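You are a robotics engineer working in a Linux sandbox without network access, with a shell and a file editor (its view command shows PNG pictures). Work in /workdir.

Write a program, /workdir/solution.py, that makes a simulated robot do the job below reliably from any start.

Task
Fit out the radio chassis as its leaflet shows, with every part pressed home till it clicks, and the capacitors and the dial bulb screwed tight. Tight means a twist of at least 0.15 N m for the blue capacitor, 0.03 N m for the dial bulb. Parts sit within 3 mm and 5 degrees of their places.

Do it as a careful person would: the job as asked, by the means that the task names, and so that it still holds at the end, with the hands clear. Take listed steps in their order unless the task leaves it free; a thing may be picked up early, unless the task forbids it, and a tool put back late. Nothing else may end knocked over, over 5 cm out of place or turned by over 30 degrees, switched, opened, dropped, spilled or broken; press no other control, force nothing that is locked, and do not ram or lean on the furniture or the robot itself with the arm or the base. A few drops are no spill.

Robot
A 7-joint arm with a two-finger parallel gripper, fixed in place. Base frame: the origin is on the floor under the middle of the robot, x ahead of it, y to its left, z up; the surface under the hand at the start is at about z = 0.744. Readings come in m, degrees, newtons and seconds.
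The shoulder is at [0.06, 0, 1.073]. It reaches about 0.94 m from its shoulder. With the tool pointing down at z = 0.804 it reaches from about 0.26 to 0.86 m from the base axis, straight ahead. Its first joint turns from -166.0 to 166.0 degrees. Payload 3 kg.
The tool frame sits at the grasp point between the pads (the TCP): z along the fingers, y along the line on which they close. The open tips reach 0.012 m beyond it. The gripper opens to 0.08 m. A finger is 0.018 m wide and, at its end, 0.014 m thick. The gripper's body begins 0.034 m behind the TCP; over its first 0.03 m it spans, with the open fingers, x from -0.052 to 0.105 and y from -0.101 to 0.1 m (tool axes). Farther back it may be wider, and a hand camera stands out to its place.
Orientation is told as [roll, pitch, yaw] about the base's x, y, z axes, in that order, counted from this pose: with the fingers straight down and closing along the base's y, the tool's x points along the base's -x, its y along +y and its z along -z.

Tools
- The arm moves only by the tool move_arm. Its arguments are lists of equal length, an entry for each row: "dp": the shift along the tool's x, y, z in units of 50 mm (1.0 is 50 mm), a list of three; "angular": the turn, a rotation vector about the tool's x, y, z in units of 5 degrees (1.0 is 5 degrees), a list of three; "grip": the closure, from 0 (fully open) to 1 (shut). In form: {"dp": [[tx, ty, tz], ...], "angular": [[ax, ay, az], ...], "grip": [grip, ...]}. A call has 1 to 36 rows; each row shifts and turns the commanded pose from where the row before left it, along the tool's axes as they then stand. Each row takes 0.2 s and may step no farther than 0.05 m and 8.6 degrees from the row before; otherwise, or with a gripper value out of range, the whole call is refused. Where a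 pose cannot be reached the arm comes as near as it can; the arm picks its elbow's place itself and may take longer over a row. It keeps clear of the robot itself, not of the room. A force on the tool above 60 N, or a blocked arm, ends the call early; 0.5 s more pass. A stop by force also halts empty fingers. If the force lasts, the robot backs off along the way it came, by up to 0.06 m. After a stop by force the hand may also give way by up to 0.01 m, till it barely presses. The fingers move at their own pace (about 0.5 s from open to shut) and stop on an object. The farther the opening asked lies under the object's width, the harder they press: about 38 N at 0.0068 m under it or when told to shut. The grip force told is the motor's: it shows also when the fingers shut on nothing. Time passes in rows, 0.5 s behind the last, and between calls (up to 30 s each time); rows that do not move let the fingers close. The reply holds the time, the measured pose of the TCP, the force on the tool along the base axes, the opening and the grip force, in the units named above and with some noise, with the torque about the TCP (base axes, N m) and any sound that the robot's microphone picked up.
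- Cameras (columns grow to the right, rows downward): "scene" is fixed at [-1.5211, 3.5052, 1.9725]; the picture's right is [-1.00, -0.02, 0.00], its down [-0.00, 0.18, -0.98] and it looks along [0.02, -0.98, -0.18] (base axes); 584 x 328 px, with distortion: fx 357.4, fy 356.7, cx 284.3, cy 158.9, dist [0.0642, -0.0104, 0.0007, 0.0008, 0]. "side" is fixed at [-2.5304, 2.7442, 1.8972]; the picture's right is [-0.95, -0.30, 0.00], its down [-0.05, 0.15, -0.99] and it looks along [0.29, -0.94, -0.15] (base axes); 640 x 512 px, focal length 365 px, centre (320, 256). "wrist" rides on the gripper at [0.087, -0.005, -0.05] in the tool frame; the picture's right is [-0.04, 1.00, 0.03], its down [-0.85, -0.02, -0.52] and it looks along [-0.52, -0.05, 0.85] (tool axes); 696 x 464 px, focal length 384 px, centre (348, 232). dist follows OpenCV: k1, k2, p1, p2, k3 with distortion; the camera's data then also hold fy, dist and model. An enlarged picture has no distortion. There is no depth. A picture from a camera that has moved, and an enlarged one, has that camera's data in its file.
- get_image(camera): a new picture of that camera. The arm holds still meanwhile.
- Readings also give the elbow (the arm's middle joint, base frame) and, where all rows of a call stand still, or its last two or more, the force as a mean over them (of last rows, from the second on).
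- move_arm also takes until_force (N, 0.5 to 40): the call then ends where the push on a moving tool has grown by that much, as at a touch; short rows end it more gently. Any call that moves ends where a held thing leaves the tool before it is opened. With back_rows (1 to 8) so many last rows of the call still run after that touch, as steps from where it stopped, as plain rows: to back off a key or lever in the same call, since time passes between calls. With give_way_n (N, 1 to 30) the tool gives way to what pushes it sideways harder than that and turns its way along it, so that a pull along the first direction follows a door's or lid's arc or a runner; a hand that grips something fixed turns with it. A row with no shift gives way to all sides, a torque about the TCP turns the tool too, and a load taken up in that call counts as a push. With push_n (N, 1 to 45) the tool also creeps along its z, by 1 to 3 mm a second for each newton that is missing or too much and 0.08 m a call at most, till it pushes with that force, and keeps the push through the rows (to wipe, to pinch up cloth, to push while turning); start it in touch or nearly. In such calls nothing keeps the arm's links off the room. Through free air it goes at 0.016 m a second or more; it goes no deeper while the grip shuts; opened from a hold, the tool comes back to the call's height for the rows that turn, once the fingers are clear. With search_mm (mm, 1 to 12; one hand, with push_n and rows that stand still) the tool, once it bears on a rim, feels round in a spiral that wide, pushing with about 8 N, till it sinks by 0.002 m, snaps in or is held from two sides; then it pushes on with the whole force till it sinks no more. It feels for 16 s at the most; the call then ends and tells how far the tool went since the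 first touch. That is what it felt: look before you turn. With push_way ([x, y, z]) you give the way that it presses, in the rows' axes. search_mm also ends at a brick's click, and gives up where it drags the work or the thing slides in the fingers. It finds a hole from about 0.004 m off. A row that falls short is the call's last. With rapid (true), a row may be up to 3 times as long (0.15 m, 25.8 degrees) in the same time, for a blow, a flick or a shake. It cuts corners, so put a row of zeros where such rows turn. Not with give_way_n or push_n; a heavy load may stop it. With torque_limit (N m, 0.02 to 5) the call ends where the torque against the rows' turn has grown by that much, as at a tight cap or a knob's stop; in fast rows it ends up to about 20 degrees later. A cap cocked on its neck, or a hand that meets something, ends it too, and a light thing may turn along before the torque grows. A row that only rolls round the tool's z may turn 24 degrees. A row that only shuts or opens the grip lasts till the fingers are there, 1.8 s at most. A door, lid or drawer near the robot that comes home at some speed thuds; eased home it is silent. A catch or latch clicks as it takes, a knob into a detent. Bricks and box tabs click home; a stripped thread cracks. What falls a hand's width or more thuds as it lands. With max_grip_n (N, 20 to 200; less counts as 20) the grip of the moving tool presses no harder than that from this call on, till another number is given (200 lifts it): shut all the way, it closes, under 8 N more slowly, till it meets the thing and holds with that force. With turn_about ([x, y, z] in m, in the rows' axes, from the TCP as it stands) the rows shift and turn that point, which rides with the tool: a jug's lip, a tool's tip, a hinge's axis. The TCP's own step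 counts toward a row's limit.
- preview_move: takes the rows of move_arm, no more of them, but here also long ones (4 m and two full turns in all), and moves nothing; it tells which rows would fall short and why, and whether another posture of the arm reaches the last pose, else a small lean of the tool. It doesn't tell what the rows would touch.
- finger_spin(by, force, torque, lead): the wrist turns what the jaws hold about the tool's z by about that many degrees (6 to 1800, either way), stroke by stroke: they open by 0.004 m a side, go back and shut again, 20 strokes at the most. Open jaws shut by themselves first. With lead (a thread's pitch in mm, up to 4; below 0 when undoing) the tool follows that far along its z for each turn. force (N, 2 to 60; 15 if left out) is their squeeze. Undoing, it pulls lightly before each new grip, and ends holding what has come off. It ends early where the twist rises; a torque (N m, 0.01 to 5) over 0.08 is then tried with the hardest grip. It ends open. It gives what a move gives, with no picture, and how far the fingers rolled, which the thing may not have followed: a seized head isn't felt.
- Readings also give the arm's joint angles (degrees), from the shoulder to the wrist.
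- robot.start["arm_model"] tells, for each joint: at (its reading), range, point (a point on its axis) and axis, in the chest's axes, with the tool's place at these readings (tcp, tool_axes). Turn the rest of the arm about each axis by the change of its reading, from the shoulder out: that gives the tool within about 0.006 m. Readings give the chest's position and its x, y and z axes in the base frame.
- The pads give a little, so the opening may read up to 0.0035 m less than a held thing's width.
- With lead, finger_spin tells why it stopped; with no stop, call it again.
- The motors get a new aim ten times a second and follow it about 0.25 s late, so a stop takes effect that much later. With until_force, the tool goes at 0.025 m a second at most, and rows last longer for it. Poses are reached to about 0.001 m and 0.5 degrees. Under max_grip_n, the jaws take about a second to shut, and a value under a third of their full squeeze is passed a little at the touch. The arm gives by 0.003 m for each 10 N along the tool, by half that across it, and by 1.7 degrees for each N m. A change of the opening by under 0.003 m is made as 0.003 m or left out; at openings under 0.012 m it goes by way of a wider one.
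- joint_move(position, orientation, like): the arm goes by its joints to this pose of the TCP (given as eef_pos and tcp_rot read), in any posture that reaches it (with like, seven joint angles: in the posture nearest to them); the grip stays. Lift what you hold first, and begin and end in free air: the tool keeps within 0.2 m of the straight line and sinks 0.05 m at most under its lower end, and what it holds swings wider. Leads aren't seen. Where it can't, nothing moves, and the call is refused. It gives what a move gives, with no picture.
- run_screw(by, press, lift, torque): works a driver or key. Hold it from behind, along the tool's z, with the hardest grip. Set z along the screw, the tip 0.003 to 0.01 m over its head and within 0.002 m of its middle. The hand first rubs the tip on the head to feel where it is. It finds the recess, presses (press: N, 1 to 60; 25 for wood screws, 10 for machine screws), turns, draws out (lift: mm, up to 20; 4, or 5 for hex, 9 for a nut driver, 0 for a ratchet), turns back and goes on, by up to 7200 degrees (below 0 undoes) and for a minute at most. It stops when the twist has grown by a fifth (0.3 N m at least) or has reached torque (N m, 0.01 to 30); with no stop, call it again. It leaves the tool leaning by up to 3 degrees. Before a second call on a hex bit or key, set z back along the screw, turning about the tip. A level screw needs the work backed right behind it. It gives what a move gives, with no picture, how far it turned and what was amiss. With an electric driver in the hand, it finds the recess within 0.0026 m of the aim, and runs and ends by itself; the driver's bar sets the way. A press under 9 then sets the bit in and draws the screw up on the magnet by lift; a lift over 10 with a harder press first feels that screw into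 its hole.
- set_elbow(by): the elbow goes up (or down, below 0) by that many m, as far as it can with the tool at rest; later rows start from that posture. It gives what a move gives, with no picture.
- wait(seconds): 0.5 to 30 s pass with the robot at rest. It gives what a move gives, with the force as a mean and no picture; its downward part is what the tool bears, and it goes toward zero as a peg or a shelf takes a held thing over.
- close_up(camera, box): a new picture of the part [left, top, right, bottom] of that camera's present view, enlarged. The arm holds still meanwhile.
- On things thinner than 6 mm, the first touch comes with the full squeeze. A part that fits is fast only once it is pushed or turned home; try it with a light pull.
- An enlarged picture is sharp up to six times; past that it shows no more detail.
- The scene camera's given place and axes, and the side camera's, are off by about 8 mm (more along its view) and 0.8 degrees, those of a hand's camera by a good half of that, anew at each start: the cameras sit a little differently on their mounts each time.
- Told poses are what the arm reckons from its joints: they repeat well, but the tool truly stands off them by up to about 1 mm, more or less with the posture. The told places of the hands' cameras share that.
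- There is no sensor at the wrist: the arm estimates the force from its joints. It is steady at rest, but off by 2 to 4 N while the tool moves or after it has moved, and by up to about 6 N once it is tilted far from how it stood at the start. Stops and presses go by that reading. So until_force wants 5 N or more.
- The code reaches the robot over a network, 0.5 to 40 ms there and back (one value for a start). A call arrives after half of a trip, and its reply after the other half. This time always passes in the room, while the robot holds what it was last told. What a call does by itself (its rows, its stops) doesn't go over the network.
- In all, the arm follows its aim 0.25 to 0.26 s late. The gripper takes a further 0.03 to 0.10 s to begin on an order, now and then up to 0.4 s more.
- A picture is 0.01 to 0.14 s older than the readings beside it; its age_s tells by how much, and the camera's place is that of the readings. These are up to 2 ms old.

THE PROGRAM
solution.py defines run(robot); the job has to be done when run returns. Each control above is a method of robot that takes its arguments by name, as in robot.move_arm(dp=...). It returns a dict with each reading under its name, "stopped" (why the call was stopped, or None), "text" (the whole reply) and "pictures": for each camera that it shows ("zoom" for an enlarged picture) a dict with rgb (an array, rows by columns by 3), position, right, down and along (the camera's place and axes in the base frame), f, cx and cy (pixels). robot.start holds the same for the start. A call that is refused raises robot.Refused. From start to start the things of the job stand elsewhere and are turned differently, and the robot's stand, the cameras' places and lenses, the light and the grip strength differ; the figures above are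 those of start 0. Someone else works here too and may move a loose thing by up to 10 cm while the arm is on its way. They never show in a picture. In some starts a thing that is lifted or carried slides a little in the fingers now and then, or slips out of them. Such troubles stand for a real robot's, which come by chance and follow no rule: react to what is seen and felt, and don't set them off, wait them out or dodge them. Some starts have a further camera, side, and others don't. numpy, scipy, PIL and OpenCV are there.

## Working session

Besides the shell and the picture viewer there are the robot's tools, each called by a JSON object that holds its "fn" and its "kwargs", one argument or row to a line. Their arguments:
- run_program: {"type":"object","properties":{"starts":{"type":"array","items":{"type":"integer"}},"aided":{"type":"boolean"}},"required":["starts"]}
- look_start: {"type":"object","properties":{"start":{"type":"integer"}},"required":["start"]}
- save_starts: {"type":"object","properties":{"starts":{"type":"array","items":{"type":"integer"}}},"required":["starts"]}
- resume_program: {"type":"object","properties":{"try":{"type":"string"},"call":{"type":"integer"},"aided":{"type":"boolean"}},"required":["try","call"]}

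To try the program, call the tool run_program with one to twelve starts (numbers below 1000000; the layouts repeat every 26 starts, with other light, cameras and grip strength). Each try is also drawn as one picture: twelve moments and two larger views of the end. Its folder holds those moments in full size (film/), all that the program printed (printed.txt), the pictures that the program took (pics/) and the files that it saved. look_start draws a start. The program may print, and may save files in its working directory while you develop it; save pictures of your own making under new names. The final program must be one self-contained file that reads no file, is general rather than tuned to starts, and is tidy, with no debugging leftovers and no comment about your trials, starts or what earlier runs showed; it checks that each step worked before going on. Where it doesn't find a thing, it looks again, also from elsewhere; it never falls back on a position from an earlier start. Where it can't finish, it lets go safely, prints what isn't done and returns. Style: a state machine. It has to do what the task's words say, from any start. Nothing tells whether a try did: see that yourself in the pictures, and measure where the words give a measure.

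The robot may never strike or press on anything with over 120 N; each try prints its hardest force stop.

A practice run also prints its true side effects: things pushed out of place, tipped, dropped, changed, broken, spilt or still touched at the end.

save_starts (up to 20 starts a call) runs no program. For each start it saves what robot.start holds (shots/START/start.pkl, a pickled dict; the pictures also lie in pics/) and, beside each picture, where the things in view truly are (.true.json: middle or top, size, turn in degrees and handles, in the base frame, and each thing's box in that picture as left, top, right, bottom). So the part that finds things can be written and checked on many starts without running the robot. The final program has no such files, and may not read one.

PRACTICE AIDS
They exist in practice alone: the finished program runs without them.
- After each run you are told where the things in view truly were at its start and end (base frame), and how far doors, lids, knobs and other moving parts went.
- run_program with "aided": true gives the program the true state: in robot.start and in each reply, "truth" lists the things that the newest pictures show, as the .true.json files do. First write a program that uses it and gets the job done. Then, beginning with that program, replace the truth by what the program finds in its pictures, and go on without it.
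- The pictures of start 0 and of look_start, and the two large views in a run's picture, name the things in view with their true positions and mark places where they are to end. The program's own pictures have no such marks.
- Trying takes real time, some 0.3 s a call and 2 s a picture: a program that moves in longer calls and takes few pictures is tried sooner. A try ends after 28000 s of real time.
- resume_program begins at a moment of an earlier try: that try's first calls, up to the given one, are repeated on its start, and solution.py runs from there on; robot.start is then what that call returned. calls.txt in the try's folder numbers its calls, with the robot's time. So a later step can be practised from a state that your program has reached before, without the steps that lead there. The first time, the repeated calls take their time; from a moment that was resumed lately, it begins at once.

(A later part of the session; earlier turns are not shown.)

```bash
cd /workdir && cat src/10_view.py src/20_chassis.py src/30_parts.py
```

```text
# ---------------------------------------------------------------- pictures

TONE_MIX = np.float32([[0.36, 0.5, 0.14], [1.6, -1.6, 0.0], [0.4, 0.4, -0.8]])
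FINGER_CORNERS = MM * np.array([(x, y, z) for x in (-12, 12) for y, z in
                                ((-2, 14), (16, 14), (30, -24), (30, -36), (-2, -36))])


class View:
    """One picture of the hand camera, with the fingers masked out.

    It is kept as tones: the logarithms of lightness, red against green and yellow against blue.
    """
    LEVELS = np.float32(4096)

    def __init__(self, picture, tool, opening, mount_error):
        tone = np.log(picture["rgb"].astype(np.float32) / 255 + 0.08) @ TONE_MIX.T
        self.image = (tone * self.LEVELS).astype(np.int16)
        self.lightness = np.median(tone[::8, ::8, 0])
        self.f = picture["f"]
        self.centre = np.array([picture["cx"], picture["cy"]]) - 0.5
        self.told_eye = np.array(picture["position"], float)
        self.told_axes = np.stack([picture[k] for k in ("right", "down", "along")], 1)
        self.correct(mount_error)
        self.clear = np.full(tone.shape[:2], 255, np.uint8)
        for side in (-1, 1):
            self.mask(tool.world((FINGER_CORNERS + [0, opening / 2, 0]) * [1, side, 1]))

    def correct(self, mount_error):
        self.eye = self.told_eye + self.told_axes @ mount_error[:3]
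        self.axes = self.told_axes @ spin(mount_error[3:])

    def mask(self, corners):
        hull = cv2.convexHull(np.clip(self.project(corners), -2e4, 2e4).astype(np.int32))
        cv2.fillConvexPoly(self.clear, hull, 0)

    def project(self, points):
        local = (points - self.eye) @ self.axes
        return self.centre + self.f * local[..., :2] / np.maximum(local[..., 2:], 1e-4)

    def tone(self, pixels):
        return sample(self.image, pixels) / self.LEVELS

    def shows(self, pixels):
        return sample(self.clear, pixels) == 255

    def sees(self, points):
        return self.shows(self.project(points))

    def rectify(self, grid, lift=0.0):
        """The tones laid onto the grid's plane (shifted by lift), and where they are valid."""
        offset = grid.corner + lift * grid.axes[:, 2] - self.eye
        basis = self.axes.T @ np.column_stack([grid.step * grid.axes[:, :2], offset])
        lens = np.array([[self.f, 0, self.centre[0]], [0, self.f, self.centre[1]], [0, 0, 1]])
        warped, clear = (cv2.warpPerspective(image, lens @ basis, grid.shape[::-1],
                                             flags=cv2.INTER_LINEAR | cv2.WARP_INVERSE_MAP)
                         for image in (self.image, self.clear))
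        rows, cols = np.ogrid[:grid.shape[0], :grid.shape[1]]
        return warped / self.LEVELS, (clear == 255) & (basis[2, 0] * cols > 0.02 - basis[2, 1] * rows - basis[2, 2])

    def steepness(self, grid):
        """For each cell, the squared cosine of the angle under which it is seen."""
        x, y, z = np.float32((self.eye - grid.corner) @ grid.axes / grid.step)
        rows, cols = (np.arange(n, dtype=np.float32) for n in grid.shape)
        return z ** 2 / np.add.outer((rows - y) ** 2 + z ** 2, (cols - x) ** 2)


def sample(image, pixels):
    """Bilinear values at pixels; zero outside the image."""
    flat = np.clip(pixels.reshape(-1, 2), -9, 9999).astype(np.float32)
    padded = np.concatenate([flat, np.zeros((256 - len(flat) % 256, 2), np.float32)])
    values = cv2.remap(image, padded.reshape(-1, 256, 2), None, cv2.INTER_LINEAR)
    return values.reshape(len(padded), -1)[:len(flat)].reshape(pixels.shape[:-1] + image.shape[2:])


def edge_field(tone, valid, soft, blur=0.8):
    """Edge directions as complex numbers of twice their angle, with a strength that saturates."""
    smooth = cv2.GaussianBlur(tone, (0, 0), blur)
    slope = cv2.Scharr(smooth, -1, 1, 0, scale=1 / 32) + 1j * cv2.Scharr(smooth, -1, 0, 1, scale=1 / 32)
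    tensor = np.atleast_3d(slope ** 2).sum(2)
    inside = cv2.erode(valid.astype(np.uint8), np.ones((int(4 * blur) + 3,) * 2, np.uint8))
    return (inside * tensor / (np.abs(tensor) + soft ** 2)).astype(np.complex64)


def outline_kernel(points, normals, shape):
    """Spectrum of an outline given as complex points (in cells) and complex unit normals."""
    kernel = np.zeros(shape, np.complex64)
    cells = tuple(np.round(c).astype(int) % n for c, n in zip((points.imag, points.real), shape))
    np.add.at(kernel, cells, normals ** 2 / len(points))
    return np.conj(fft.fft2(kernel))


def match_outline(edges, points, normals, angles, blur=1.0):
    """For each cell, the best agreement of the turned outline with the edges, and its angle."""
    margin = int(np.abs(points).max()) + 1
    shape = [fft.next_fast_len(n + margin) for n in edges.shape]
    spectrum = ndimage.fourier_gaussian(fft.fft2(edges, shape), blur)
    best, best_angle = np.full(edges.shape, -1.0, np.float32), np.zeros(edges.shape, np.float32)
    for angle in angles:
        rotor = np.exp(1j * np.radians(angle))
        score = fft.ifft2(spectrum * outline_kernel(points * rotor, normals * rotor, shape))
        score = score.real[:edges.shape[0], :edges.shape[1]]
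        best_angle[score > best] = angle
        best = np.maximum(best, score)
    return best, best_angle


def polygon_outline(corners, step):
    """Evenly spaced complex points and normals along a closed polygon."""
    closed = np.append(corners, corners[0])
    run = np.append(0, np.cumsum(np.abs(np.diff(closed))))
    at = np.arange(step / 2, run[-1], step)
    side = np.diff(closed)[np.searchsorted(run, at) - 1]
    return np.interp(at, run, closed), 1j * side / np.abs(side)


def box_outline(half_x, half_y, step):
    return polygon_outline(half_x * np.array([1, -1, -1, 1]) + 1j * half_y * np.array([1, 1, -1, -1]), step)


def peak(score):
    """Row, column (to a fraction of a cell) and value of the maximum."""
    row, col = np.unravel_index(np.argmax(score), score.shape)
    around = np.pad(score, 1, "edge")[row:row + 3, col:col + 3]
    shift = [(a - c) / min(2 * (a - 2 * b + c), -1e-9) for a, b, c in (around[:, 1], around[1])]
    return row + shift[0], col + shift[1], float(score[row, col])


def peaks(score, least, apart, count):
    """Cells of the highest local maxima."""
    cells = np.argwhere((score == cv2.dilate(score, np.ones((2 * apart + 1,) * 2))) & (score > least))
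    return [tuple(cell) for cell in cells[np.argsort(-score[tuple(cells.T)])[:count]]]


def locate_round(view, centre, radius, reach):
    """Pixel and score of the middle of a level round thing within reach of where it is expected."""
    step = radius / 9
    half = step * np.ceil((reach + 1.6 * radius) / step)
    grid = Grid(centre, np.eye(3), (-half, half), (-half, half), step)
    tone, valid = view.rectify(grid)
    cells_per_pixel = np.linalg.norm(centre - view.eye) / view.f / step
    edges = edge_field(tone * np.float32([1, 0.4, 0.4]), valid, 0.03 / max(cells_per_pixel, 1.5), 1.0)
    offsets = np.add.outer(1j * np.arange(-13, 14), np.arange(-13, 14))
    weight = np.exp(-((np.abs(offsets) - 8) / 3) ** 2)
    ring = (weight / weight.sum() * np.exp(2j * np.angle(offsets))).astype(np.complex64)
    score = cv2.matchTemplate(*(np.dstack([a.real, a.imag]) for a in (edges, ring)), cv2.TM_CCORR)
    row, col, value = peak(score)
    return view.project(grid.point(row + 13, col + 13)), value
# ---------------------------------------------------------------- the chassis
# Sizes are those of the design in mm; the real set is larger or smaller by a measured scale.

PLATE_HALF = (160, 100)
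PLATE_TOP = 45
SOCKET_RADIUS = {"valve": 17.5, "capacitor": 13, "glass": 14, "coil": 15, "bulb": 9}
SOCKETS = {"valve": [(5, 0), (45.8, 64), (-12.2, 64)],
           "capacitor": [(68, 0), (130, 0)],
           "glass": [(-128, -64), (0, -64), (128, -64)],
           "coil": [(-64, -64), (64, -64)],
           "bulb": [(-55, 0)]}
RIMS = np.array([(x, y, PLATE_TOP + 8, SOCKET_RADIUS[name] - 1)
                 for name, places in SOCKETS.items() for x, y in places], float)
MARKS = np.array([(x + side * (r + 6), y, PLATE_TOP + 0.4, 1.9) for x, y, _, r in RIMS for side in (-1, 1)]
                 + [(x - 16, y - 21, PLATE_TOP + 0.4, 4.2) for x, y in SOCKETS["valve"]], float)


@dataclass
class Placement:
    """Where something stands on the table: the middle of its foot, its turn and its scale."""
    origin: np.ndarray
    yaw: float
    scale: float

    def world(self, design):
        return self.origin + MM * self.scale * np.asarray(design, float) @ turn("z", self.yaw).T

    def design(self, points):
        return (points - self.origin) @ turn("z", self.yaw) / (MM * self.scale)

    def moved(self, by):
        return Placement(self.origin + by[:3], self.yaw + np.degrees(by[3]), self.scale + by[4])


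def plan_outline():
    """The chassis from above: the sockets' rings and the plate's edge, in design mm."""
    around = np.exp(2j * np.pi * np.arange(32) / 32)
    rings = [(x + 1j * y + k * r * around, around) for x, y, _, r in RIMS for k in (0.8, 1.05)]
    return [np.concatenate(a) for a in zip(*rings, box_outline(*PLATE_HALF, 6))]


def spot_chassis(view, table_z, scales):
    """The best place for the chassis in one view, and its score."""
    grid = Grid(UP * (table_z + 0.045), np.eye(3), (0.0, 1.0), (-0.9, 0.9), 2.5 * MM)
    edges = edge_field(*view.rectify(grid), 0.05, 0.6)
    points, normals = plan_outline()
    found = []
    for scale in scales:
        score, angle = match_outline(edges, points * scale * MM / grid.step, normals, range(0, 360, 3), 0.7)
        row, col, value = peak(score)
        origin = grid.point(row, col) - 0.045 * UP
        found.append((Placement(origin, float(angle[round(row), round(col)]), scale), value))
    return max(found, key=lambda f: f[1])


def sight_marks(view, chassis, marks, reach, least):
    """Design points and pixels of those round marks that the view shows clearly."""
    seen = []
    for mark in marks[view.sees(chassis.world(marks[:, :3]))]:
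        pixel, score = locate_round(view, chassis.world(mark[:3]), mark[3] * MM * chassis.scale, reach)
        if score > least:
            seen.append(np.append(mark[:3], pixel))
    return np.array(seen).reshape(-1, 5)


def fit_chassis(views, chassis, marks, reach, spread, mount_error=None):
    """Fits the chassis (x, y, z, yaw and scale, held to their spread) to its marks in the views.

    With a mount error given, that is fitted too. Returns both and the number of agreeing marks.
    """
    fine = marks is MARKS
    sights = [sight_marks(v, chassis, marks, reach, 0.4 if fine else 0.2) for v in views]
    spread = np.append(spread, [] if mount_error is None else [0.005] * 3 + [0.01] * 3)
    noise = 0.3 * MM if fine else 1.2 * MM
    per_pixel = [(chassis.world(s[:, :3]) - v.eye) @ v.axes[:, 2:] / v.f / noise for v, s in zip(views, sights)]

    def misses(x):
        moved, found = chassis.moved(x[:5] * spread[:5]), []
        for view, seen, weight in zip(views, sights, per_pixel):
            if mount_error is not None:
                view.correct(mount_error + x[5:] * spread[5:])
            found.append((view.project(moved.world(seen[:, :3])) - seen[:, 3:]) * weight)
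        return np.concatenate(found)

    x = robust_fit(misses, np.zeros(len(spread)), np.geomspace(12, 1.2, 12))
    agreeing = int((np.linalg.norm(misses(x), axis=1) < 2.5).sum())
    x = x * spread
    return chassis.moved(x[:5]), None if mount_error is None else mount_error + x[5:], agreeing
# ---------------------------------------------------------------- the parts
# Every part is round: its profile lists (height over the foot, radius) in design mm, band by band.

def big_valve(colour):
    return [("black", (0, 11), (2, 12.8), (11, 12.8), (12, 14.3), (21.5, 14.3)),
            (colour, (41, 16.5), (52, 16.5), (64, 11.5), (74, 11.5), (78.3, 8), (80, 4)),
            ("brass", (87, 4))]


PROFILES = {
    "dial bulb": [("brass", (0, 3.4), (1.3, 4.8), (13, 4.8)), ("cream", (16, 6.8), (28, 6.8), (31, 5.3), (34, 2))],
    "fuse": [("silver", (0, 5), (9, 5)), ("cream", (29, 5)), ("silver", (38, 5))],
    "aerial rod": [("black", (0, 5), (20, 5)), ("copper", (36, 5)), ("black", (64, 5)),
                   ("copper", (80, 5)), ("black", (100, 5))],
    "red valve": big_valve("red"),
    "gold valve": big_valve("gold"),
    "grey valve": big_valve("grey"),
    "capacitor": [("silver", (0, 6.5), (1.8, 8), (9, 8)), ("blue", (9, 13.9), (68, 13.9)),
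                  ("silver", (70.5, 13.6), (72, 12))],
    "glass valve": [("silver", (0, 9), (1.8, 10.4), (12, 10.4)), ("glass", (16, 10.4)),
                    ("anode", (43.5, 10.4)), ("glass", (49.5, 10.4), (53, 8), (56, 3), (60, 1))],
    "coil": [("brown", (0, 7.2), (2, 8.8), (9, 8.8)), ("copper", (9, 16), (61, 16), (64, 13))],
    "screening can": [("hollow", (0, 15)), ("tin", (0, 16.5), (12, 16.5), (14, 16), (65, 16), (68, 13)),
                      ("mirror", (68, 6.3)), ("hole", (68, 0.1))],
}
COLOURS = {  # mean and spread of the tones, counted from the picture's lightness and the hue of the plate
    "black": ((-0.95, 0.15, 0.05), (0.32, 0.22, 0.15)), "grey": ((-0.38, 0.01, -0.05), (0.25, 0.09, 0.07)),
    "silver": ((-0.05, 0.08, 0.01), (0.36, 0.18, 0.16)), "tin": ((0.02, 0.06, 0.0), (0.36, 0.16, 0.13)),
    "glass": ((-0.38, 0.28, 0.19), (0.27, 0.23, 0.2)), "cream": ((0.33, 0.06, 0.06), (0.25, 0.08, 0.08)),
    "brass": ((-0.38, 0.4, 0.56), (0.36, 0.24, 0.23)), "gold": ((-0.32, 0.41, 0.89), (0.32, 0.16, 0.2)),
    "copper": ((-0.55, 0.93, 0.65), (0.4, 0.26, 0.22)), "red": ((-0.52, 1.41, 0.53), (0.28, 0.26, 0.22)),
    "blue": ((-0.56, -0.46, -0.53), (0.3, 0.19, 0.13)), "hole": ((-1.3, 0.18, 0.05), (0.35, 0.2, 0.2)),
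    "brown": ((-0.84, 0.56, 0.31), (0.38, 0.25, 0.23)), "anode": ((-0.45, 0.17, 0.1), (0.25, 0.21, 0.18)),
    "hollow": ((-0.9, 0.2, 0.1), (0.35, 0.25, 0.2)), "mirror": ((-0.2, 0.4, 0.3), (0.4, 0.35, 0.35)),
}


class Kind:
    """The shape of one kind of part in metres, with heights counted from its middle."""
    CELL = 0.5 * MM

    def __init__(self, name, scale):
        self.name, self.mm = name, MM * scale
        corners = [(colour, *corner) for colour, *band in PROFILES[name] for corner in band]
        corners = [(corners[0][0], 0, 0)] + corners + [(*corners[-1][:2], 0)]
        self.colours = np.array([c[0] for c in corners[1:]])
        self.length = corners[-1][1] * self.mm
        self.profile = np.array([c[1:] for c in corners]) * self.mm - [self.length / 2, 0]
        self.radius = self.profile[:, 1].max()
        self.normals = unit(np.diff(self.profile, axis=0))[:, ::-1] * [-1, 1]
        self.spacing = self.length / 40 + self.radius / 10
        self.spread_samples()
        heights, radii = np.ogrid[-0.15:0.15:self.CELL, 0:0.15:self.CELL]
        inside = radii < self.radius_at(heights)
        self.distances = self.CELL * (ndimage.distance_transform_edt(~inside) - ndimage.distance_transform_edt(inside))

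    def spread_samples(self):
        """Places along the flanks and around the rims, where edges may show, and all over the skin."""
        run = np.append(0, np.cumsum(np.linalg.norm(np.diff(self.profile, axis=0), axis=1)))
        at = np.arange(self.spacing / 2, run[-1], self.spacing)
        face = np.searchsorted(run, at) - 1
        places = np.stack([np.interp(at, run, p) for p in self.profile.T], 1)
        self.flank, self.flank_face = (a[self.normals[face, 1] > 0.1] for a in (places, face))
        self.rim_corner, self.rim_angle = self.go_round(self.profile)
        place, angle = self.go_round(places)
        self.skin, self.skin_normals = revolve(places[place], angle), revolve(self.normals[face[place]], angle)
        bands, self.skin_band = np.unique(self.colours[face[place]], return_inverse=True)
        self.skin_tones = np.array([COLOURS[band] for band in bands])[self.skin_band]

    def go_round(self, places):
        """Indices of the places and angles, evenly spaced around the circles through the places."""
        counts = (2 * np.pi * places[:, 1] / self.spacing).astype(int)
        angles = [2 * np.pi * (np.arange(n) + 0.5) / max(n, 1) for n in counts]
        return np.repeat(np.arange(len(counts)), counts), np.concatenate(angles)

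    def radius_at(self, heights):
        return np.interp(heights, *self.profile.T, left=0, right=0)


@dataclass(eq=False)
class Part:
    """A part at a pose; its axis points from the foot to the top."""
    kind: Kind
    centre: np.ndarray
    axis: np.ndarray
    score: float = 0.0

    def at(self, heights):
        return self.centre + np.multiply.outer(heights, self.axis)

    @property
    def extent(self):
        return np.abs(self.axis) * self.kind.length / 2 + self.kind.radius * np.sqrt(1.0001 - self.axis ** 2)

    def distance(self, points):
        offsets = points - self.centre
        heights = offsets @ self.axis
        radii = np.sqrt(np.maximum((offsets ** 2).sum(-1) - heights ** 2, 0))
        return ndimage.map_coordinates(self.kind.distances, np.array([heights + 0.15, radii]) / Kind.CELL,
                                       order=0, mode="nearest")

    def skin(self):
        return self.centre + self.kind.skin @ self.frame().T

    def frame(self, toward=UP):
        """Columns: the axis, a direction across, and the direction off the axis nearest to toward."""
        across = unit(np.cross(toward + [1e-6, 2e-6, 0], self.axis))
        return np.column_stack([self.axis, across, np.cross(self.axis, across)])

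    def outline(self, eye):
        """Points and tangents of the edges that show from the eye."""
        kind, frame = self.kind, self.frame(eye - self.centre)
        local_eye = (eye - self.centre) @ frame

        def facing_limit(face, place):
            normal = kind.normals[face]
            return ((normal * place).sum(1) - normal[:, 0] * local_eye[0]) / (normal[:, 1] * local_eye[2] + 1e-9)

        limit = facing_limit(kind.flank_face, kind.flank)
        grazed = np.abs(limit) < 1
        corner = kind.rim_corner
        lower, upper = (np.cos(kind.rim_angle) > facing_limit(f, kind.profile[corner]) for f in (corner - 1, corner))
        shows = (lower ^ upper) | (lower & (kind.colours[corner - 1] != kind.colours[corner]))
        points = [revolve(kind.profile[corner[shows]], kind.rim_angle[shows])]
        tangents = [np.cross([1, 0, 0], points[0])]
        for angle in (np.arccos(limit[grazed]), -np.arccos(limit[grazed])):
            points.append(revolve(kind.flank[grazed], angle))
            tangents.append(revolve(kind.normals[kind.flank_face[grazed], ::-1] * [1, -1], angle))
        points, tangents = np.concatenate(points), unit(np.concatenate(tangents))
        ray = points + np.geomspace(0.002, 0.05, 8)[:, None, None] * unit(local_eye - points)
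        free = (np.hypot(ray[..., 1], ray[..., 2]) > kind.radius_at(ray[..., 0]) - 0.2 * MM).all(0)
        return self.centre + points[free] @ frame.T, tangents[free] @ frame.T


def revolve(places, angles):
    """Points at (height, radius) places, turned about the first axis away from the third."""
    height, radius = np.moveaxis(places, -1, 0)
    return np.stack(np.broadcast_arrays(height, radius * np.sin(angles), radius * np.cos(angles)), -1)


def edges_near(view, part, reach, moves, hidden):
    """Edges across the part's outline in one view.

    For each visible outline point: offsets (m) and strengths of the edges, how far the point goes across the
    outline under each of the small moves (shift and turn), its weight on each of the outline's four sides,
    and the size of a pixel there.
    """
    points, tangents = part.outline(view.eye)
    keep = view.sees(points) & ~hidden(points, view.eye)
    points, tangents = points[keep], tangents[keep]
    pixels = view.project(points)
    size = ((points - view.eye) @ view.axes[:, 2] / view.f)[:, None]
    along = (view.project(points + 1e-5 * tangents) - pixels) * size / 1e-5
    across = unit(along)[:, ::-1] * [1, -1]
    shifted = points + 1e-5 * (moves[:, None, :3] + np.cross(moves[:, None, 3:], points - part.centre))
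    slopes = ((view.project(shifted) - pixels) * across * size).sum(2).T / 1e-5

    offsets = np.linspace(-reach, reach, 25)
    span = np.maximum(0.9, reach / 12 / size)
    line = pixels[:, None] + offsets[:, None] * (across / size)[:, None]
    tone = np.array([[view.tone(line + (span * (a * across + 1.5 * b * unit(along)))[:, None])
                      for b in (-1, 0, 1)] for a in (-1, 1)])
    step = np.linalg.norm((tone[1] - tone[0]).mean(0), axis=2)
    skew = np.linalg.norm((tone[:, 2] - tone[:, 0]).mean(0), axis=2) / 1.5
    before, here, after = step[:, :-2], step[:, 1:-1], step[:, 2:]
    contrast = np.maximum(here - skew[:, 1:-1], 0) * ((here > before) & (here >= after))
    fraction = np.clip((before - after) / np.minimum(2 * (before - 2 * here + after), -1e-9), -0.5, 0.5)
    strength = contrast ** 2 / (contrast ** 2 + 0.07 ** 2) * view.shows(line[:, 1:-1])
    height, aside, _ = ((points - part.centre) @ part.frame(view.eye - part.centre)).T
    side = np.where(np.abs(tangents @ part.axis) < 0.8, height > 0, 2 + (aside > 0))
    weights = np.eye(4)[side] * np.linalg.norm(along, axis=1, keepdims=True)
    return offsets[1:-1] + fraction * reach / 12, strength, slopes, weights, size[:, 0]


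def nothing_hidden(points, eye):
    return np.zeros(len(points), bool)


def fit_part(views, part, moves, reaches, hidden=nothing_hidden):
    """The part, shifted and turned by about the given moves, so that its outline lies on the views' edges."""
    x, fitted = np.zeros(len(moves)), part
    for reach in reaches:
        offsets, strength, slopes, sides, size = map(
            np.concatenate, zip(*(edges_near(v, fitted, reach, moves, hidden) for v in views)))
        offsets += (slopes @ x)[:, None]
        weight, finest = sides.sum(1), np.hypot(0.7 * size, 0.25 * MM)
        for width in np.geomspace(reach / 1.5, reach / 12, 12):
            blur = np.maximum(width, finest)
            match = strength * np.exp(-0.5 * ((offsets - (slopes @ x)[:, None]) / blur[:, None]) ** 2)
            total = (match ** 2).sum(1) + 1e-12
            weighted = slopes.T * (weight * total / (total + 0.2) / np.hypot(blur / 2, 2 * finest) ** 2)
            x = np.linalg.solve(weighted @ slopes + np.eye(len(x)), weighted @ ((match ** 2 * offsets).sum(1) / total))
        shift, twist = np.split(x @ moves, 2)
        overall = match.max(1) @ weight / (weight.sum() + 5)
        score = 1 / np.mean((sides.sum(0) + 4) / (match.max(1) @ sides + 4 * overall + 1e-9))
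        fitted = Part(part.kind, part.centre + shift, spin(twist) @ part.axis, score)
    return fitted


def colour_match(views, part, white, hidden=nothing_hidden):
    """From 0 to 1: how well the views show the colours of the part's bands on its skin."""
    kind, frame = part.kind, part.frame()
    points, normals = part.centre + kind.skin @ frame.T, kind.skin_normals @ frame.T
    matches = areas = np.zeros(kind.skin_band.max() + 1)
    for view in views:
        facing = (unit(view.eye - points) * normals).sum(1) - 0.2
        seen = np.flatnonzero(facing > 0)
        seen = seen[view.sees(points[seen]) & ~hidden(points[seen], view.eye)]
        off = view.tone(view.project(points[seen])) - [view.lightness, *white[1:]] - kind.skin_tones[seen, 0]
        off[:, 0] = 1.25 * (off[:, 0] - 0.6 * off[:, 0].sum() / (len(off) + 1))
        match = 1 / (1 + (((off / kind.skin_tones[seen, 1]) ** 2).sum(1) / 7) ** 2)
        matches = matches + np.bincount(kind.skin_band[seen], facing[seen] * match, len(areas))
        areas = areas + np.bincount(kind.skin_band[seen], facing[seen], len(areas))
    return float(np.exp(np.average(np.log(matches / (areas + 1e-9) + 0.03), weights=np.sqrt(areas) + 1e-9)))


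def fit_held(view, tool, part):
    """The part as it now lies between the pads; it has slid only if that explains the view clearly better."""
    view = copy(view)
    view.clear = np.full_like(view.clear, 255)
    moves = np.kron(np.eye(2), tool.axes.T)
    firm, loose = (moves * np.array([shift, 0.0003, shift, 0.004, tilt, 0.004])[:, None]
                   for shift, tilt in ((0.0005, 0.012), (0.004, 0.1)))
    stayed = fit_part([view], part, firm, (0.002, 0.001))
    starts = [replace(part, centre=part.centre + tool.axes @ [x, 0, z])
              for x, z in MM * np.array([(0, 0), (4, 0), (-4, 0), (0, 5), (0, -4)])]
    slid = max((fit_part([view], start, loose, (0.005, 0.002, 0.001)) for start in starts), key=lambda p: p.score)
    return slid if slid.score > max(1.2 * stayed.score, 0.35) else stayed
```

```bash
cd /workdir && cat src/25_room.py src/42_search.py dev/rl.py dev/st.py; ls runs | tail -30; du -sh runs; df -h /workdir | tail -1
```

```text
# ---------------------------------------------------------------- the table and the leaflets

CARD_WIDTH, CARD_DEPTH, CARD_HEIGHT, CARD_SLOPE = 420, 193, 265, 60
PRINTED_VALVES = {"red valve": (1.3, 0.35), "gold valve": (0.45, 0.55), "grey valve": (0.0, 0.0)}


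@dataclass
class Table:
    """The table's top: x runs along its front edge, y toward the back, counted from the robot."""
    frame: Placement
    low: np.ndarray
    high: np.ndarray

    def margins(self, points):
        """How far the points lie inside the left, front, right and back edges."""
        local = self.frame.design(points)[..., :2] * MM
        return np.concatenate([local - self.low, self.high - local], -1)


def typical_tone(views, points):
    return np.median(np.concatenate([v.tone(v.project(points))[v.sees(points)] for v in views]), 0)


def plate_tone(views, chassis):
    return typical_tone(views, chassis.world(list(product(range(-150, 151, 10), (-92, -32, 28), [PLATE_TOP]))))


class WoodMap:
    """How much each spot at the table's height has the colour of its wood (1) rather than a grey (0)."""
    STEP = 0.005

    def __init__(self, views, chassis):
        grey = plate_tone(views, chassis)[1:]
        before = chassis.origin + 0.19 * heading(azimuth(-chassis.origin) + np.arange(-60.0, 60))
        wood = typical_tone(views, before)[1:] - grey
        self.origin = UP * chassis.origin[2]
        self.grid = Grid(self.origin, np.eye(3), (-0.5, 1.5), (-1.5, 1.5), self.STEP)
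        total = weights = 0
        for view in views:
            tone, valid = view.rectify(self.grid)
            weight = valid * view.steepness(self.grid) ** 3
            total = total + weight * np.clip((tone[..., 1:] - grey) @ wood / (wood @ wood), 0.1, 0.9)
            weights = weights + weight
        self.share = total / np.where(weights > 0, weights, np.nan)

    def turned(self, yaw, x_range, y_range):
        grid = Grid(self.origin, turn("z", yaw), x_range, y_range, self.STEP)
        return grid, ndimage.map_coordinates(self.share, self.grid.cell(grid.points()), order=1, cval=np.nan)


def rise(values, axis):
    """From -1 to 1: how clearly the values step up along the axis."""
    return np.nan_to_num(np.tanh((np.roll(values, -2, axis) - np.roll(values, 2, axis)) / 0.5))


def find_table(wood, bearing):
    """The table from its straight edges; a side that does not show is taken to be far away."""
    def front_edge(yaw):
        share = wood.turned(yaw, (-1, 1), (0.1, 0.45))[1]
        return rise(share, 0)[2:-2].sum(1).max()

    yaw = max(bearing - 90 + np.arange(-45, 45, 0.5), key=front_edge)
    share = wood.turned(yaw, (-1, 1), (0, 1.3))[1]
    ys, xs = np.linspace(0, 1.3, share.shape[0]), np.linspace(-1, 1, share.shape[1])
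    across = ndimage.uniform_filter1d(rise(share, 0).sum(1), 3)
    front = ys[np.argmax(across * (ys > 0.1) * (ys < 0.45))]
    back = ys[np.argmin(across * (ys > front + 0.7) * (ys < 1.28))]
    along = ndimage.uniform_filter1d(rise(share, 1)[(ys > front) & (ys < back)].mean(0), 3) * (np.abs(xs) < 0.98)
    left = xs[np.argmax(along)] if along.max() > 0.5 else -1.5
    right = xs[np.argmin(along)] if along.min() < -0.25 else 1.5
    return Table(Placement(wood.origin, yaw, 1), np.array([left, front]), np.array([right, back]))


def best_run(values):
    """Start and end of the stretch with the greatest sum."""
    sums = np.append(0, np.cumsum(values))
    end = np.argmax(sums - np.minimum.accumulate(sums))
    return np.argmin(sums[:end + 1]), end


def find_cards(wood, table):
    """The standing leaflets, from the long straight edges where their feet meet the wood."""
    found = []
    for yaw in table.frame.yaw + np.arange(-30.0, 31):
        grid, share = wood.turned(yaw, (-1.1, 1.1), (0.3, 1.3))
        to_back = table.margins(grid.points())[..., 3]
        foot = -ndimage.uniform_filter1d(rise(share, 0), 2, 0) * (to_back > 0.1) * (to_back < 0.42)
        score = ndimage.uniform_filter1d(foot, int(CARD_WIDTH * MM / grid.step), 1)
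        for row, col in np.argwhere((score == ndimage.maximum_filter(score, 61)) & (score > 0.35)):
            first = max(col - 54, 0)
            start, end = best_run(np.nan_to_num(0.5 - share[row + 1:row + 3, first:col + 55]).sum(0))
            scale = np.clip((end - start - 2) * grid.step / MM / CARD_WIDTH, 0.92, 1.1)
            card = Placement(grid.point(row - 1, first + (start + end - 1) / 2), yaw, scale)
            found.append((score[row, col], replace(card, origin=card.world([0, CARD_DEPTH / 2, 0]))))
    cards = []
    for _, card in sorted(found, key=lambda f: -f[0]):
        if all(flat_distance(card.origin, other.origin) > 0.4 for other in cards):
            cards.append(card)
    return cards


def read_plan(view, card):
    """The names of the valves that the leaflet's plan shows in the three large sockets, or None."""
    face = turn("z", card.yaw) @ turn("x", CARD_SLOPE)
    grid = Grid(card.world([0, -CARD_DEPTH / 2, 0]), face, (-0.24, 0.24), (-0.01, 0.33), 0.8 * MM * card.scale)
    tone, valid = view.rectify(grid)
    edges, (points, normals) = edge_field(tone, valid, 0.03, 0.6), plan_outline()
    row, col, score, size = max(((*peak(match_outline(edges, points * size, normals, (-1, 0, 1), 0.7)[0]), size)
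                                 for size in np.arange(0.42, 0.54, 0.0125)), key=lambda found: found[2])
    if score < 0.45:
        return None

    def hue(places):
        cells = col + 1j * row + size * places
        return np.median(sample(tone, np.stack([cells.real, cells.imag], 1)), 0)[1:]

    plate = hue(np.arange(-150, 150, 5) - 35j)
    hues = [hue(x + 1j * y + 10 * np.exp(0.2j * np.arange(32))) - plate for x, y in SOCKETS["valve"]]
    return min(permutations(PRINTED_VALVES),
               key=lambda names: np.square(np.array([PRINTED_VALVES[name] for name in names]) - hues).sum())
# ---------------------------------------------------------------- finding loose things

HOLDER_HALF, HOLDER_TOP, HOLE_FLOOR, CRADLE_AXIS = (60, 135), 16, 8, 29.3
CLIPPED = ("fuse", "aerial rod")


class Layers:
    """Several views laid over each other on planes above the table; what lies in a plane comes out sharp."""
    STEP, RISE = 2 * MM, 5 * MM

    def __init__(self, views, origin, yaw, x_range, y_range):
        self.views, self.grid = views, Grid(origin, turn("z", yaw), x_range, y_range, self.STEP)

    def patches(self, height):
        """For each view: the cells that it shows well, their tones, and where and how steeply it sees them."""
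        for view in self.views:
            above = view.eye[2] - self.grid.corner[2]
            cells, grid = self.grid.window(view.eye + view.axes[:, 2] * above / 2, max(0.75 * above, 0.22))
            if min(grid.shape) > 8:
                yield cells, *view.rectify(grid, height), view.steepness(grid)

    def edges(self, height):
        total, weights = np.zeros(self.grid.shape, np.complex64), np.full(self.grid.shape, 0.02, np.float32)
        for cells, tone, valid, steepness in self.patches(height):
            total[cells] += steepness ** 5 * edge_field(tone, valid, 0.06, 0.6)
            weights[cells] += steepness ** 5 * valid
        return total / weights

    def agreement(self, height):
        """How well the fine detail of the views agrees."""
        total = np.zeros(self.grid.shape + (3,), np.float32)
        squares, weights, weight_squares = np.zeros((3,) + self.grid.shape, np.float32)
        for cells, tone, valid, steepness in self.patches(height):
            detail = cv2.GaussianBlur(tone, (0, 0), 0.6) - cv2.GaussianBlur(tone, (7, 7), 1.6)
            energy = cv2.transform(detail * detail, np.ones((1, 3)))
            weight = cv2.erode(valid.astype(np.uint8), np.ones((7, 7))) * steepness ** 3
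            gain = weight / np.sqrt(cv2.blur(energy, (5, 5)) + 0.02 ** 2)
            total[cells] += detail * cv2.merge([gain] * 3)
            squares[cells] += energy * gain ** 2
            weights[cells] += weight
            weight_squares[cells] += weight ** 2
        shared = cv2.transform(total * total, np.ones((1, 3))) - squares
        return cv2.GaussianBlur(shared / (weights ** 2 - weight_squares + 0.3), (0, 0), 1.5)


def find_holders(layers, scale):
    size = MM * scale
    outline = box_outline(*np.array(HOLDER_HALF) * size / layers.STEP, 1)
    score, angle = match_outline(layers.edges(HOLDER_TOP * size), *outline, range(180), 0.7)
    yaw, (x, y) = azimuth(layers.grid.axes[:, 0]), HOLDER_HALF
    return [Block(Placement(layers.grid.point(*cell), yaw + angle[cell], scale), (-x, x), (-y, y), HOLDER_TOP)
            for cell in peaks(score, 0.27, 45, 2)]


class Clutter:
    """Whatever else rises from the table, as one solid."""
    LEVELS = np.arange(0, 0.046, 0.004)

    def __init__(self, layers, scene):
        self.grid, points = layers.grid, layers.grid.points()
        best = np.argmax([layers.agreement(level) + (0.08 if level == 0 else -level) for level in self.LEVELS], 0)
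        heights = self.LEVELS[cv2.medianBlur(best.astype(np.uint8), 5)]
        known = scene.to_solids(points + 0.01 * UP, 0.02) < 0.012
        raised = (heights > 0.006) & ~known & (scene.table.margins(points).min(-1) > 0.04)
        disc = cv2.getStructuringElement(cv2.MORPH_ELLIPSE, (7, 7))
        patches = ndimage.label(ndimage.binary_opening(ndimage.binary_fill_holes(raised), disc))[0]
        raised = ndimage.binary_erosion((patches > 0) & (np.bincount(patches.ravel())[patches] > 90))
        raised[0, 0] = True
        aside, nearest = ndimage.distance_transform_edt(~raised, return_indices=True)
        self.aside = self.grid.step * np.float32(aside - ndimage.distance_transform_edt(raised))
        self.tops = np.float32(ndimage.maximum_filter(heights * raised, 5)[tuple(nearest)] + 2 * MM)
        low, high = points.min((0, 1)), points.max((0, 1)) + UP * self.tops.max()
        self.centre, self.extent = (high + low) / 2, (high - low) / 2

    def distance(self, points):
        cells = tuple(np.clip(np.round(c).astype(int), 0, n - 1) for c, n in zip(self.grid.cell(points), self.grid.shape))
        return corner_distance(self.aside[cells], points[:, 2] - self.grid.corner[2] - self.tops[cells])


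def resting_ways(kind):
    """For each way to rest: the top that bears the part, the heights of its middle and of its clearest outline,
    and that outline's radius if the part stands."""
    ways = [(top, floor * kind.mm + kind.radius, floor * kind.mm + kind.radius, None)
            for top, floor in ((0, 0), (HOLDER_TOP, HOLDER_TOP), (PLATE_TOP, PLATE_TOP + 4))]
    if kind.name in CLIPPED:
        return ways + [(HOLDER_TOP, CRADLE_AXIS * kind.mm, CRADLE_AXIS * kind.mm, None)]
    shoulder, radius = kind.profile[kind.profile[:, 1] > 0.95 * kind.radius][-1]
    for top, floor in ((0, 0), (HOLDER_TOP, HOLE_FLOOR), (HOLDER_TOP, HOLDER_TOP)):
        middle = floor * kind.mm + kind.length / 2
        ways.append((top, middle, middle + shoulder, radius))
    return ways


def propose_parts(layers, kinds, scene):
    """Parts at all poses at which their outline from above shows in the layers."""
    points = layers.grid.points()
    tops = np.select([scene.table.margins(points).min(-1) < 0]
                     + [scene.to_solids(points + UP * height * MM, MM) < 0 for height in (70, 30, 8, 0.1)],
                     [-1, -1, PLATE_TOP, HOLDER_TOP, -1])
    ways = [(round(level / layers.RISE), kind, top, middle, radius)
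            for kind in kinds for top, middle, level, radius in resting_ways(kind)]
    for level in {way[0] for way in ways}:
        edges = layers.edges(level * layers.RISE)
        for _, kind, top, middle, radius in (way for way in ways if way[0] == level):
            if radius:
                corners, angles = radius * np.exp(2j * np.pi * np.arange(24) / 24), [0]
            else:
                half = kind.profile[1:-1] @ [1, 1j]
                corners, angles = np.append(half, half[::-1].conj()), range(0, 360, 8)
            score, angle = match_outline(edges, *polygon_outline(corners / layers.STEP, 0.7), angles, 0.6)
            for cell in peaks(score * (tops == top), 0.25, 3, 30):
                axis = UP if radius else layers.grid.axes @ heading(angle[cell])
                for end in (1, -1):
                    yield Part(kind, points[cell] + middle * UP, end * axis, score[cell])


def best_views(views, part, count):
    """The steepest views that show the whole part."""
    order = np.argsort(-unit(np.reshape([v.eye for v in views], (-1, 3)) - part.centre)[:, 2])
    points = part.at(np.array([-0.5, 0, 0.5]) * part.kind.length)
    return list(islice((views[i] for i in order if views[i].sees(points).all()), count))


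def verify(views, part, white, scene, reaches=(0.005, 0.002)):
    """The part fitted to the views, with a score for both its outline and its colours."""
    views = best_views(views, part, 5)
    if len(views) < 2:
        return replace(part, score=0.0)
    spread = [0.004, 0.004, 0.0002, 0.01, 0.01, 0] if abs(part.axis[2]) > 0.95 else [0.004, 0.004, 0.002, 0.05, 0.05, 0.15]
    fitted = fit_part(views, part, np.diag(spread), reaches, scene.hidden)
    return replace(fitted, score=fitted.score * colour_match(views, fitted, white, scene.hidden))


def overlap(a, b):
    return np.linalg.norm(a.centre - b.centre) < 0.1 and min(a.distance(b.skin()).min(), b.distance(a.skin()).min(), a.distance(b.centre[None])[0]) < -3 * MM


def find_parts(layers, kinds, counts, white, scene, expected=()):
    """The loose parts that the layers' views show best, at most so many of each kind."""
    candidates = {name: [] for name in counts}
    for part in propose_parts(layers, [kinds[name] for name in candidates], scene):
        part.score *= colour_match(best_views(layers.views, part, 3)[::2], part, white)
        candidates[part.kind.name].append(part)
    likely = [part for name, parts in candidates.items()
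              for part in sorted(parts, key=lambda p: -p.score)[:6 + 6 * counts[name]] if part.score > 0.08]
    likely += [replace(part, axis=end * part.axis) for part in expected for end in (1, -1)]
    fitted = [verify(layers.views, part, white, scene) for part in likely if scene.to_solids(part.centre) > 2 * MM]
    find_parts.debug = fitted
    found = []
    for part in sorted(fitted, key=lambda p: -p.score * p.kind.radius ** 0.2):
        spare = sum(other.kind is part.kind for other in found) < counts[part.kind.name]
        if part.score > 0.2 and spare and not any(overlap(part, other) for other in found):
            found.append(part)
    return found
from util import *
import glob,json,types
class Run:
    def __init__(s,name):
        s.dir=glob.glob(f'/workdir/runs/{name}')[0] if not name.startswith('/') else name
        D=pickle.load(open(s.dir+'/log.pkl','rb')); s.data,s.start=D['data'],D['start']
        s.files=[f for f in sorted(glob.glob(s.dir+'/pics/*_wrist.png'),key=lambda f:int(os.path.basename(f).split('_')[0]))][1:]; s.K=None
    def rec(s,n): return s.data[n-1]
    def pose(s,n): return Pose(s.rec(n)['p'],s.rec(n)['R'])
    def view(s,n):
        f=s.files[n-1]; p=json.load(open(f[:-4]+'.json')); p['rgb']=cv2.imread(f)[...,::-1]
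        return DV(p,s.pose(n),s.rec(n)['w'],s.data[-1]['err'])
    def chassis(s,n): return Placement(**s.rec(n)['chassis'])
    def kinds(s):
        s.K=s.K or {n:Kind(n,s.data[-1]['chassis']['scale']) for n in PROFILES}; return s.K
    def part(s,t): return Part(s.kinds()[t[0]],*t[1:])
    def bench(s,n):
        r=s.rec(n); b=Bench.__new__(Bench); b.arm=Arm(types.SimpleNamespace(start=s.start)); b.arm.pose=s.pose(n); b.arm.joints=r['q']; b.arm.width=r['w']
        b.chassis=s.chassis(n); b.table=Table(Placement(**r['table'][0]),*r['table'][1:]); b.kinds=s.kinds(); b.white=r['white']; b.cards=[Placement(**k) for k in r['cards']]
        b.holders=[Block(Placement(**h),(-60,60),(-135,135),HOLDER_TOP) for h in r['holders']]; b.clutter=[]; b.loose=[s.part(t) for t in r['loose']]; b.seats=leaflet_seats(r['names'][5:8]); b.leads=[]; b.just_seen=[]
        for x,d in zip(b.seats,r['done']): x.done=d
        return b
def show(v,parts=(),pts=(),label='',gain=1.2):
    im=bgr(v.rgb*gain)
    for p in parts:
        for u in v.project(p.outline(v.eye)[0]): cv2.circle(im,np.int32(np.clip(u.round(),-9,999)),1,(0,255,0),-1)
    for u in (v.project(np.array(pts)) if len(pts) else []): cv2.circle(im,np.int32(np.clip(u.round(),-99,999)),9,(0,0,255))
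    cv2.putText(im,label,(4,18),0,0.6,(255,255,255),2); return im
if __name__=='__main__':
    ims=[]
    for a in sys.argv[1:]:
        if not a.isdigit(): R=Run(a); continue
        n=int(a); r=R.rec(n); P=[R.part(t) for t in r['loose']]+([R.pose(n).to_world(R.part(r['held']))] if r['held'] else [])
        v=R.view(n); ims.append(show(v,[p for p in P if (p.centre-v.eye)@v.axes[:,2]>0.03],R.chassis(n).world(MARKS[:,:3]) if r['chassis'] else [],f"{n} {r['state']}"))
    tile(ims,min(len(ims),3 if len(ims)!=4 else 2))
import re,sys,glob
for d in sorted(sum([glob.glob(f'/workdir/runs/{a}*') for a in sys.argv[1:]],[])):
    t=open(d+'/log.txt').read(); o=[]
    for m in re.finditer(r'\] INSERT (.*)\n((?:   .*\n)*)(?:\[.*\] (?:PRESS|SCREW).*\n((?:   .*\n)*))?',t):
        sh=re.findall(r'short ([-\d.]+)',m[2]); p=m[3] or ''; F=re.findall(r"push_n': (\d+)",p); s2=re.findall(r'short ([-\d.]+)',p); r=re.findall(r'rolled: (\d+)',p)
        o.append(f"{m[1][:5]} {'/'.join(sh)}>{'/'.join(s2)} {'F'+F[-1] if F else ''}{'+'.join(r)}{'!' if 'SETBACK' in m[0] else ''}")
    print(d.split('/')[-1],'; '.join(o))
021_start4
021_start9
022_start0
022_start4
022_start7
022_start9
1.6G	runs
/dev/vda        252G  4.4G   77G   6% /
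```

```bash
cd /workdir && grep -n "screening can" runs/022_start7/log.txt | head -5; awk '/#11[5-9][0-9] |#12[0-9][0-9] /,0' runs/022_start7/log.txt | cut -c1-230 | head -70
```

```text
3:   found [('screening can', 0.62), ('screening can', 0.59), ('grey valve', 0.57), ('screening can', 0.56), ('coil', 0.55), ('dial bulb', 0.64), ('capacitor', 0.54), ('gold valve', 0.5), ('coil', 0.51), ('red valve', 0.5), ('aerial rod', 0.61), ('capacitor', 0.49), ('fuse', 0.53), ('glass valve', 0.39), ('glass valve', 0.38), ('glass valve', 0.35)] scale 0.9416955768305776
308:   found [('screening can', 0.64), ('screening can', 0.57), ('screening can', 0.53), ('coil', 0.51), ('coil', 0.5), ('glass valve', 0.37)] scale 0.9416955769898879
419:[1815s #1170 p244 cpu97] INSPECT screening can
420:   saw screening can s0.60 tilt 89 (true 90) err [0.1 0.6 0.2]
421:   grasp screening can use1 c4.3 skew0 lean40 tw0 along19 roll0 bite13 w30.1 open44
[1795s #1154 p241 cpu97] INSERT coil
   held coil s0.78 tilt 0 (true 0) err [-0.9  0.1 -0.6] | prior  [-0.7 -0.  -1.3] slid 0.3
   chassis True moved [ 0.3  0.4 -0.4] -0.05 err [1.  0.5]
   held coil s0.79 tilt 0 (true 1) err [-0.8  0.2 -0.2] | prior  [-1.  -0.1 -0.5] slid 0.2
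   chassis True moved [-0.1  0.2  0.1] 0.04 err [0.9 0.7]
      #1165 move_arm {'until_force': 7} [713.2 -75.3 845.9] F [-0.6, 0.8, 0.9] T [-0.11, -0.13, -0.02] w 0.03 | stopped in row 10: UF
   short 1.1 aside [ 0.1 -0.4]
[1810s #1165 p243 cpu97] PRESS coil
      #1166 move_arm {'push_n': 10} [713.5 -75.2 844.5] F [-3.7, 0.7, 8.1] T [-0.04, -0.22, -0.03] w 0.03 | mean force: [-2.93, 0.8, 6.84] / heard: snap
[1814s #1168 p243 cpu97] CHECK coil
   chassis True moved [ 0.2 -0.2 -0. ] -0.08 err [1.1 0.4]
   check coil s0.83 tilt 0 (true 0) err [ 0.6 -0.2  0.4] design [ 63.8 -64.2  80.2]
[1815s #1170 p244 cpu97] INSPECT screening can
   saw screening can s0.60 tilt 89 (true 90) err [0.1 0.6 0.2]
   grasp screening can use1 c4.3 skew0 lean40 tw0 along19 roll0 bite13 w30.1 open44
[1826s #1178 p246 cpu98] PICK screening can
   hover screening can s0.56 tilt 89 (true 90) err [ 0.7 -0.8  0.4] | prior screening can s0.60 tilt 89 (true 90) err [ 0.1 -0.6 -0.2] | width 0.0296
[1843s #1187 p247 cpu98] SET_DOWN screening can
   held screening can s0.61 tilt 0 (true 1) err [-1.4 -0.2 -0.8] | prior  [-1.7 -0.1 -1.3] slid 0.6
      #1194 move_arm {'until_force': 7} [ 437.8 -143.6  799.9] F [0.6, 0.9, -0.6] T [-0.04, -0.25, 0.1] w 0.0292 | stopped in row 8: UF
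[1860s #1196 p248 cpu98] INSPECT screening can
   saw screening can s0.34 tilt 0 (true 0) err [1.3 0.7 0.9]
   grasp screening can use0 c0.7 skew0 lean90 tw0 along25 roll20 biteinf w30.1 open44
[1870s #1203 p250 cpu99] PICK screening can
   hover screening can s0.26 tilt 0 (true 0) err [-1.4  0.6 -0.9] | prior screening can s0.34 tilt 0 (true 0) err [-1.1  0.9 -0.9] | width 0.0292
[1879s #1211 p251 cpu99] INSERT screening can
   held screening can s0.50 tilt 1 (true 0) err [ 0.  -0.1 -1.6] | prior  [ 0.3  0.6 -2.4] slid 1.1
   chassis True moved [-0.3  0.3  0.4] 0.04 err [0.7 0.8]
   held screening can s0.48 tilt 0 (true 1) err [-1.  -0.8 -2.1] | prior  [-0.7 -0.7 -1.8] slid 0.3
   chassis True moved [ 0.2  0.1 -0.1] -0.01 err [0.9 0.8]
      #1222 move_arm {'until_force': 7} [ 684.1 -252.8  851.9] F [-1.1, 2.4, -0.9] T [-0.29, -0.28, 0.05] w 0.0292 | stopped in row 15: UF
   short 3.6 aside [ 0.1 -0.3]
[1896s #1222 p253 cpu99] PRESS screening can
      #1223 move_arm {'push_n': 10} [ 683.9 -252.8  849.2] F [-4.8, 2.4, 11.1] T [-0.35, -0.45, -0.04] w 0.0292 | mean force: [-3.46, 2.37, 7.15]
      #1224 move_arm {'push_n': 18} [ 684.4 -252.9  849.2] F [-6.9, 3.0, 18.1] T [-0.26, -0.43, -0.04] w 0.0292 | mean force: [-6.87, 3.14, 16.79]
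      #1225 move_arm {'push_n': 26} [ 684.6 -253.1  849.3] F [-8.5, 3.0, 25.0] T [-0.23, -0.3, -0.08] w 0.0292 | mean force: [-8.96, 3.7, 24.25]
      #1226 move_arm {'push_n': 34} [ 684.7 -253.2  849.3] F [-14.6, 5.6, 33.6] T [-0.21, -0.22, -0.08] w 0.0292 | mean force: [-14.3, 5.53, 32.7]
      #1227 move_arm {'push_n': 44} [ 684.5 -253.2  849.3] F [-16.9, 6.9, 44.4] T [0.07, -0.2, -0.06] w 0.0292 | mean force: [-16.39, 6.68, 42.81]
   !! SETBACK the part does not click [ 0.684 -0.253  0.849] [-19.  38.  -4.  97.   2.  45. -47.]
[1902s #1227 p253 cpu99] RECOVER screening can
      #1229 move_arm {'until_force': 7} [ 684.4 -253.1  849.3] F [-0.8, 1.6, 1.2] T [-0.17, -0.24, -0.22] w 0.0292 | stopped in row 2: UF
[1904s #1229 p253 cpu99] INSERT screening can
   held screening can s0.56 tilt 0 (true 1) err [-0.3 -0.8 -1.3] | prior  [-0.1 -0.8 -1.5] slid 0.4
   chassis True moved [-0.5  0.3  0.1] -0.01 err [0.4 1.1]
   held screening can s0.46 tilt 0 (true 1) err [-0.4  0.  -1.8] | prior  [-0.6 -0.1 -2. ] slid 0.3
   chassis True moved [ 0.2 -0.4 -0.1] -0.07 err [0.6 0.7]
      #1239 move_arm {'until_force': 7} [ 683.6 -253.4  852. ] F [-1.1, 1.1, 0.9] T [-0.25, -0.25, -0.07] w 0.0292 | stopped in row 16: UF
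   short 3.5 aside [ 0.  -0.8]
[1918s #1239 p255 cpu100] PRESS screening can
      #1240 move_arm {'push_n': 10} [ 684.1 -252.9  848.9] F [-2.4, 1.8, 7.7] T [-0.02, -0.26, -0.02] w 0.0292 | mean force: [-1.83, 1.35, 5.77]
      #1241 move_arm {'push_n': 18} [ 684.2 -253.1  848.8] F [-5.2, 2.9, 18.2] T [0.07, -0.23, 0.01] w 0.0292 | mean force: [-4.68, 2.66, 16.35]
      #1242 move_arm {'push_n': 26} [ 684.4 -253.3  848.8] F [-8.9, 4.1, 25.9] T [0.18, -0.13, 0.05] w 0.0292 | mean force: [-8.46, 3.96, 24.85]
      #1243 move_arm {'push_n': 34} [ 684.4 -253.4  848.8] F [-12.0, 5.2, 33.4] T [0.26, -0.06, 0.02] w 0.0292 | mean force: [-11.59, 5.11, 32.35]
      #1244 move_arm {'push_n': 44} [ 684.4 -253.4  848.8] F [-16.8, 5.7, 44.4] T [0.31, 0.06, 0.05] w 0.0292 | mean force: [-16.02, 6.1, 42.66]
   !! SETBACK the part does not click [ 0.684 -0.253  0.849] [-19.  38.  -3.  97.   2.  46. -47.]
[1925s #1244 p255 cpu100] RECOVER screening can
      #1246 move_arm {'until_force': 7} [ 684.1 -253.4  848.7] F [0.0, 2.1, 3.4] T [-0.03, -0.11, -0.07] w 0.0292 | stopped in row 2: UF
[1926s #1246 p255 cpu100] SET_DOWN screening can
   held screening can s0.53 tilt 0 (true 1) err [-0.3 -0.4 -0.7] | prior  [-0.1  0.1 -0.2] slid 0.6
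      #1253 move_arm {'until_force': 7} [ 439.6 -140.4  805.8] F [-3.5, 1.7, 6.2] T [0.01, -0.2, -0.1] w 0.0292 | stopped in row 8: UF
[1940s #1255 p256 cpu100] INSPECT screening can
   saw screening can s0.32 tilt 0 (true 0) err [ 0.7 -0.   0.9]
   grasp screening can use0 c0.7 skew0 lean90 tw0 along25 roll0 biteinf w30.1 open44
[1948s #1261 p258 cpu101] PICK screening can
   hover screening can s0.22 tilt 0 (true 0) err [-0.6  0.2 -0.9] | prior screening can s0.32 tilt 0 (true 0) err [-0.6  0.2 -0.9] | width 0.0296
[1958s #1269 p259 cpu101] INSERT screening can
   held screening can s0.53 tilt 1 (true 1) err [-0.5 -0.2 -1.2] | prior  [0.3 0.6 0.1] slid 1.1
   chassis True moved [-0.1  0.1  0.2] -0.02 err [0.5 0.8]
   held screening can s0.51 tilt 0 (true 1) err [-0.5 -0.3 -0.9] | prior  [-0.4 -0.3 -0.4] slid 0.3
   chassis True moved [ 0.3  0.1 -0.2] 0.02 err [0.8 0.9]
```

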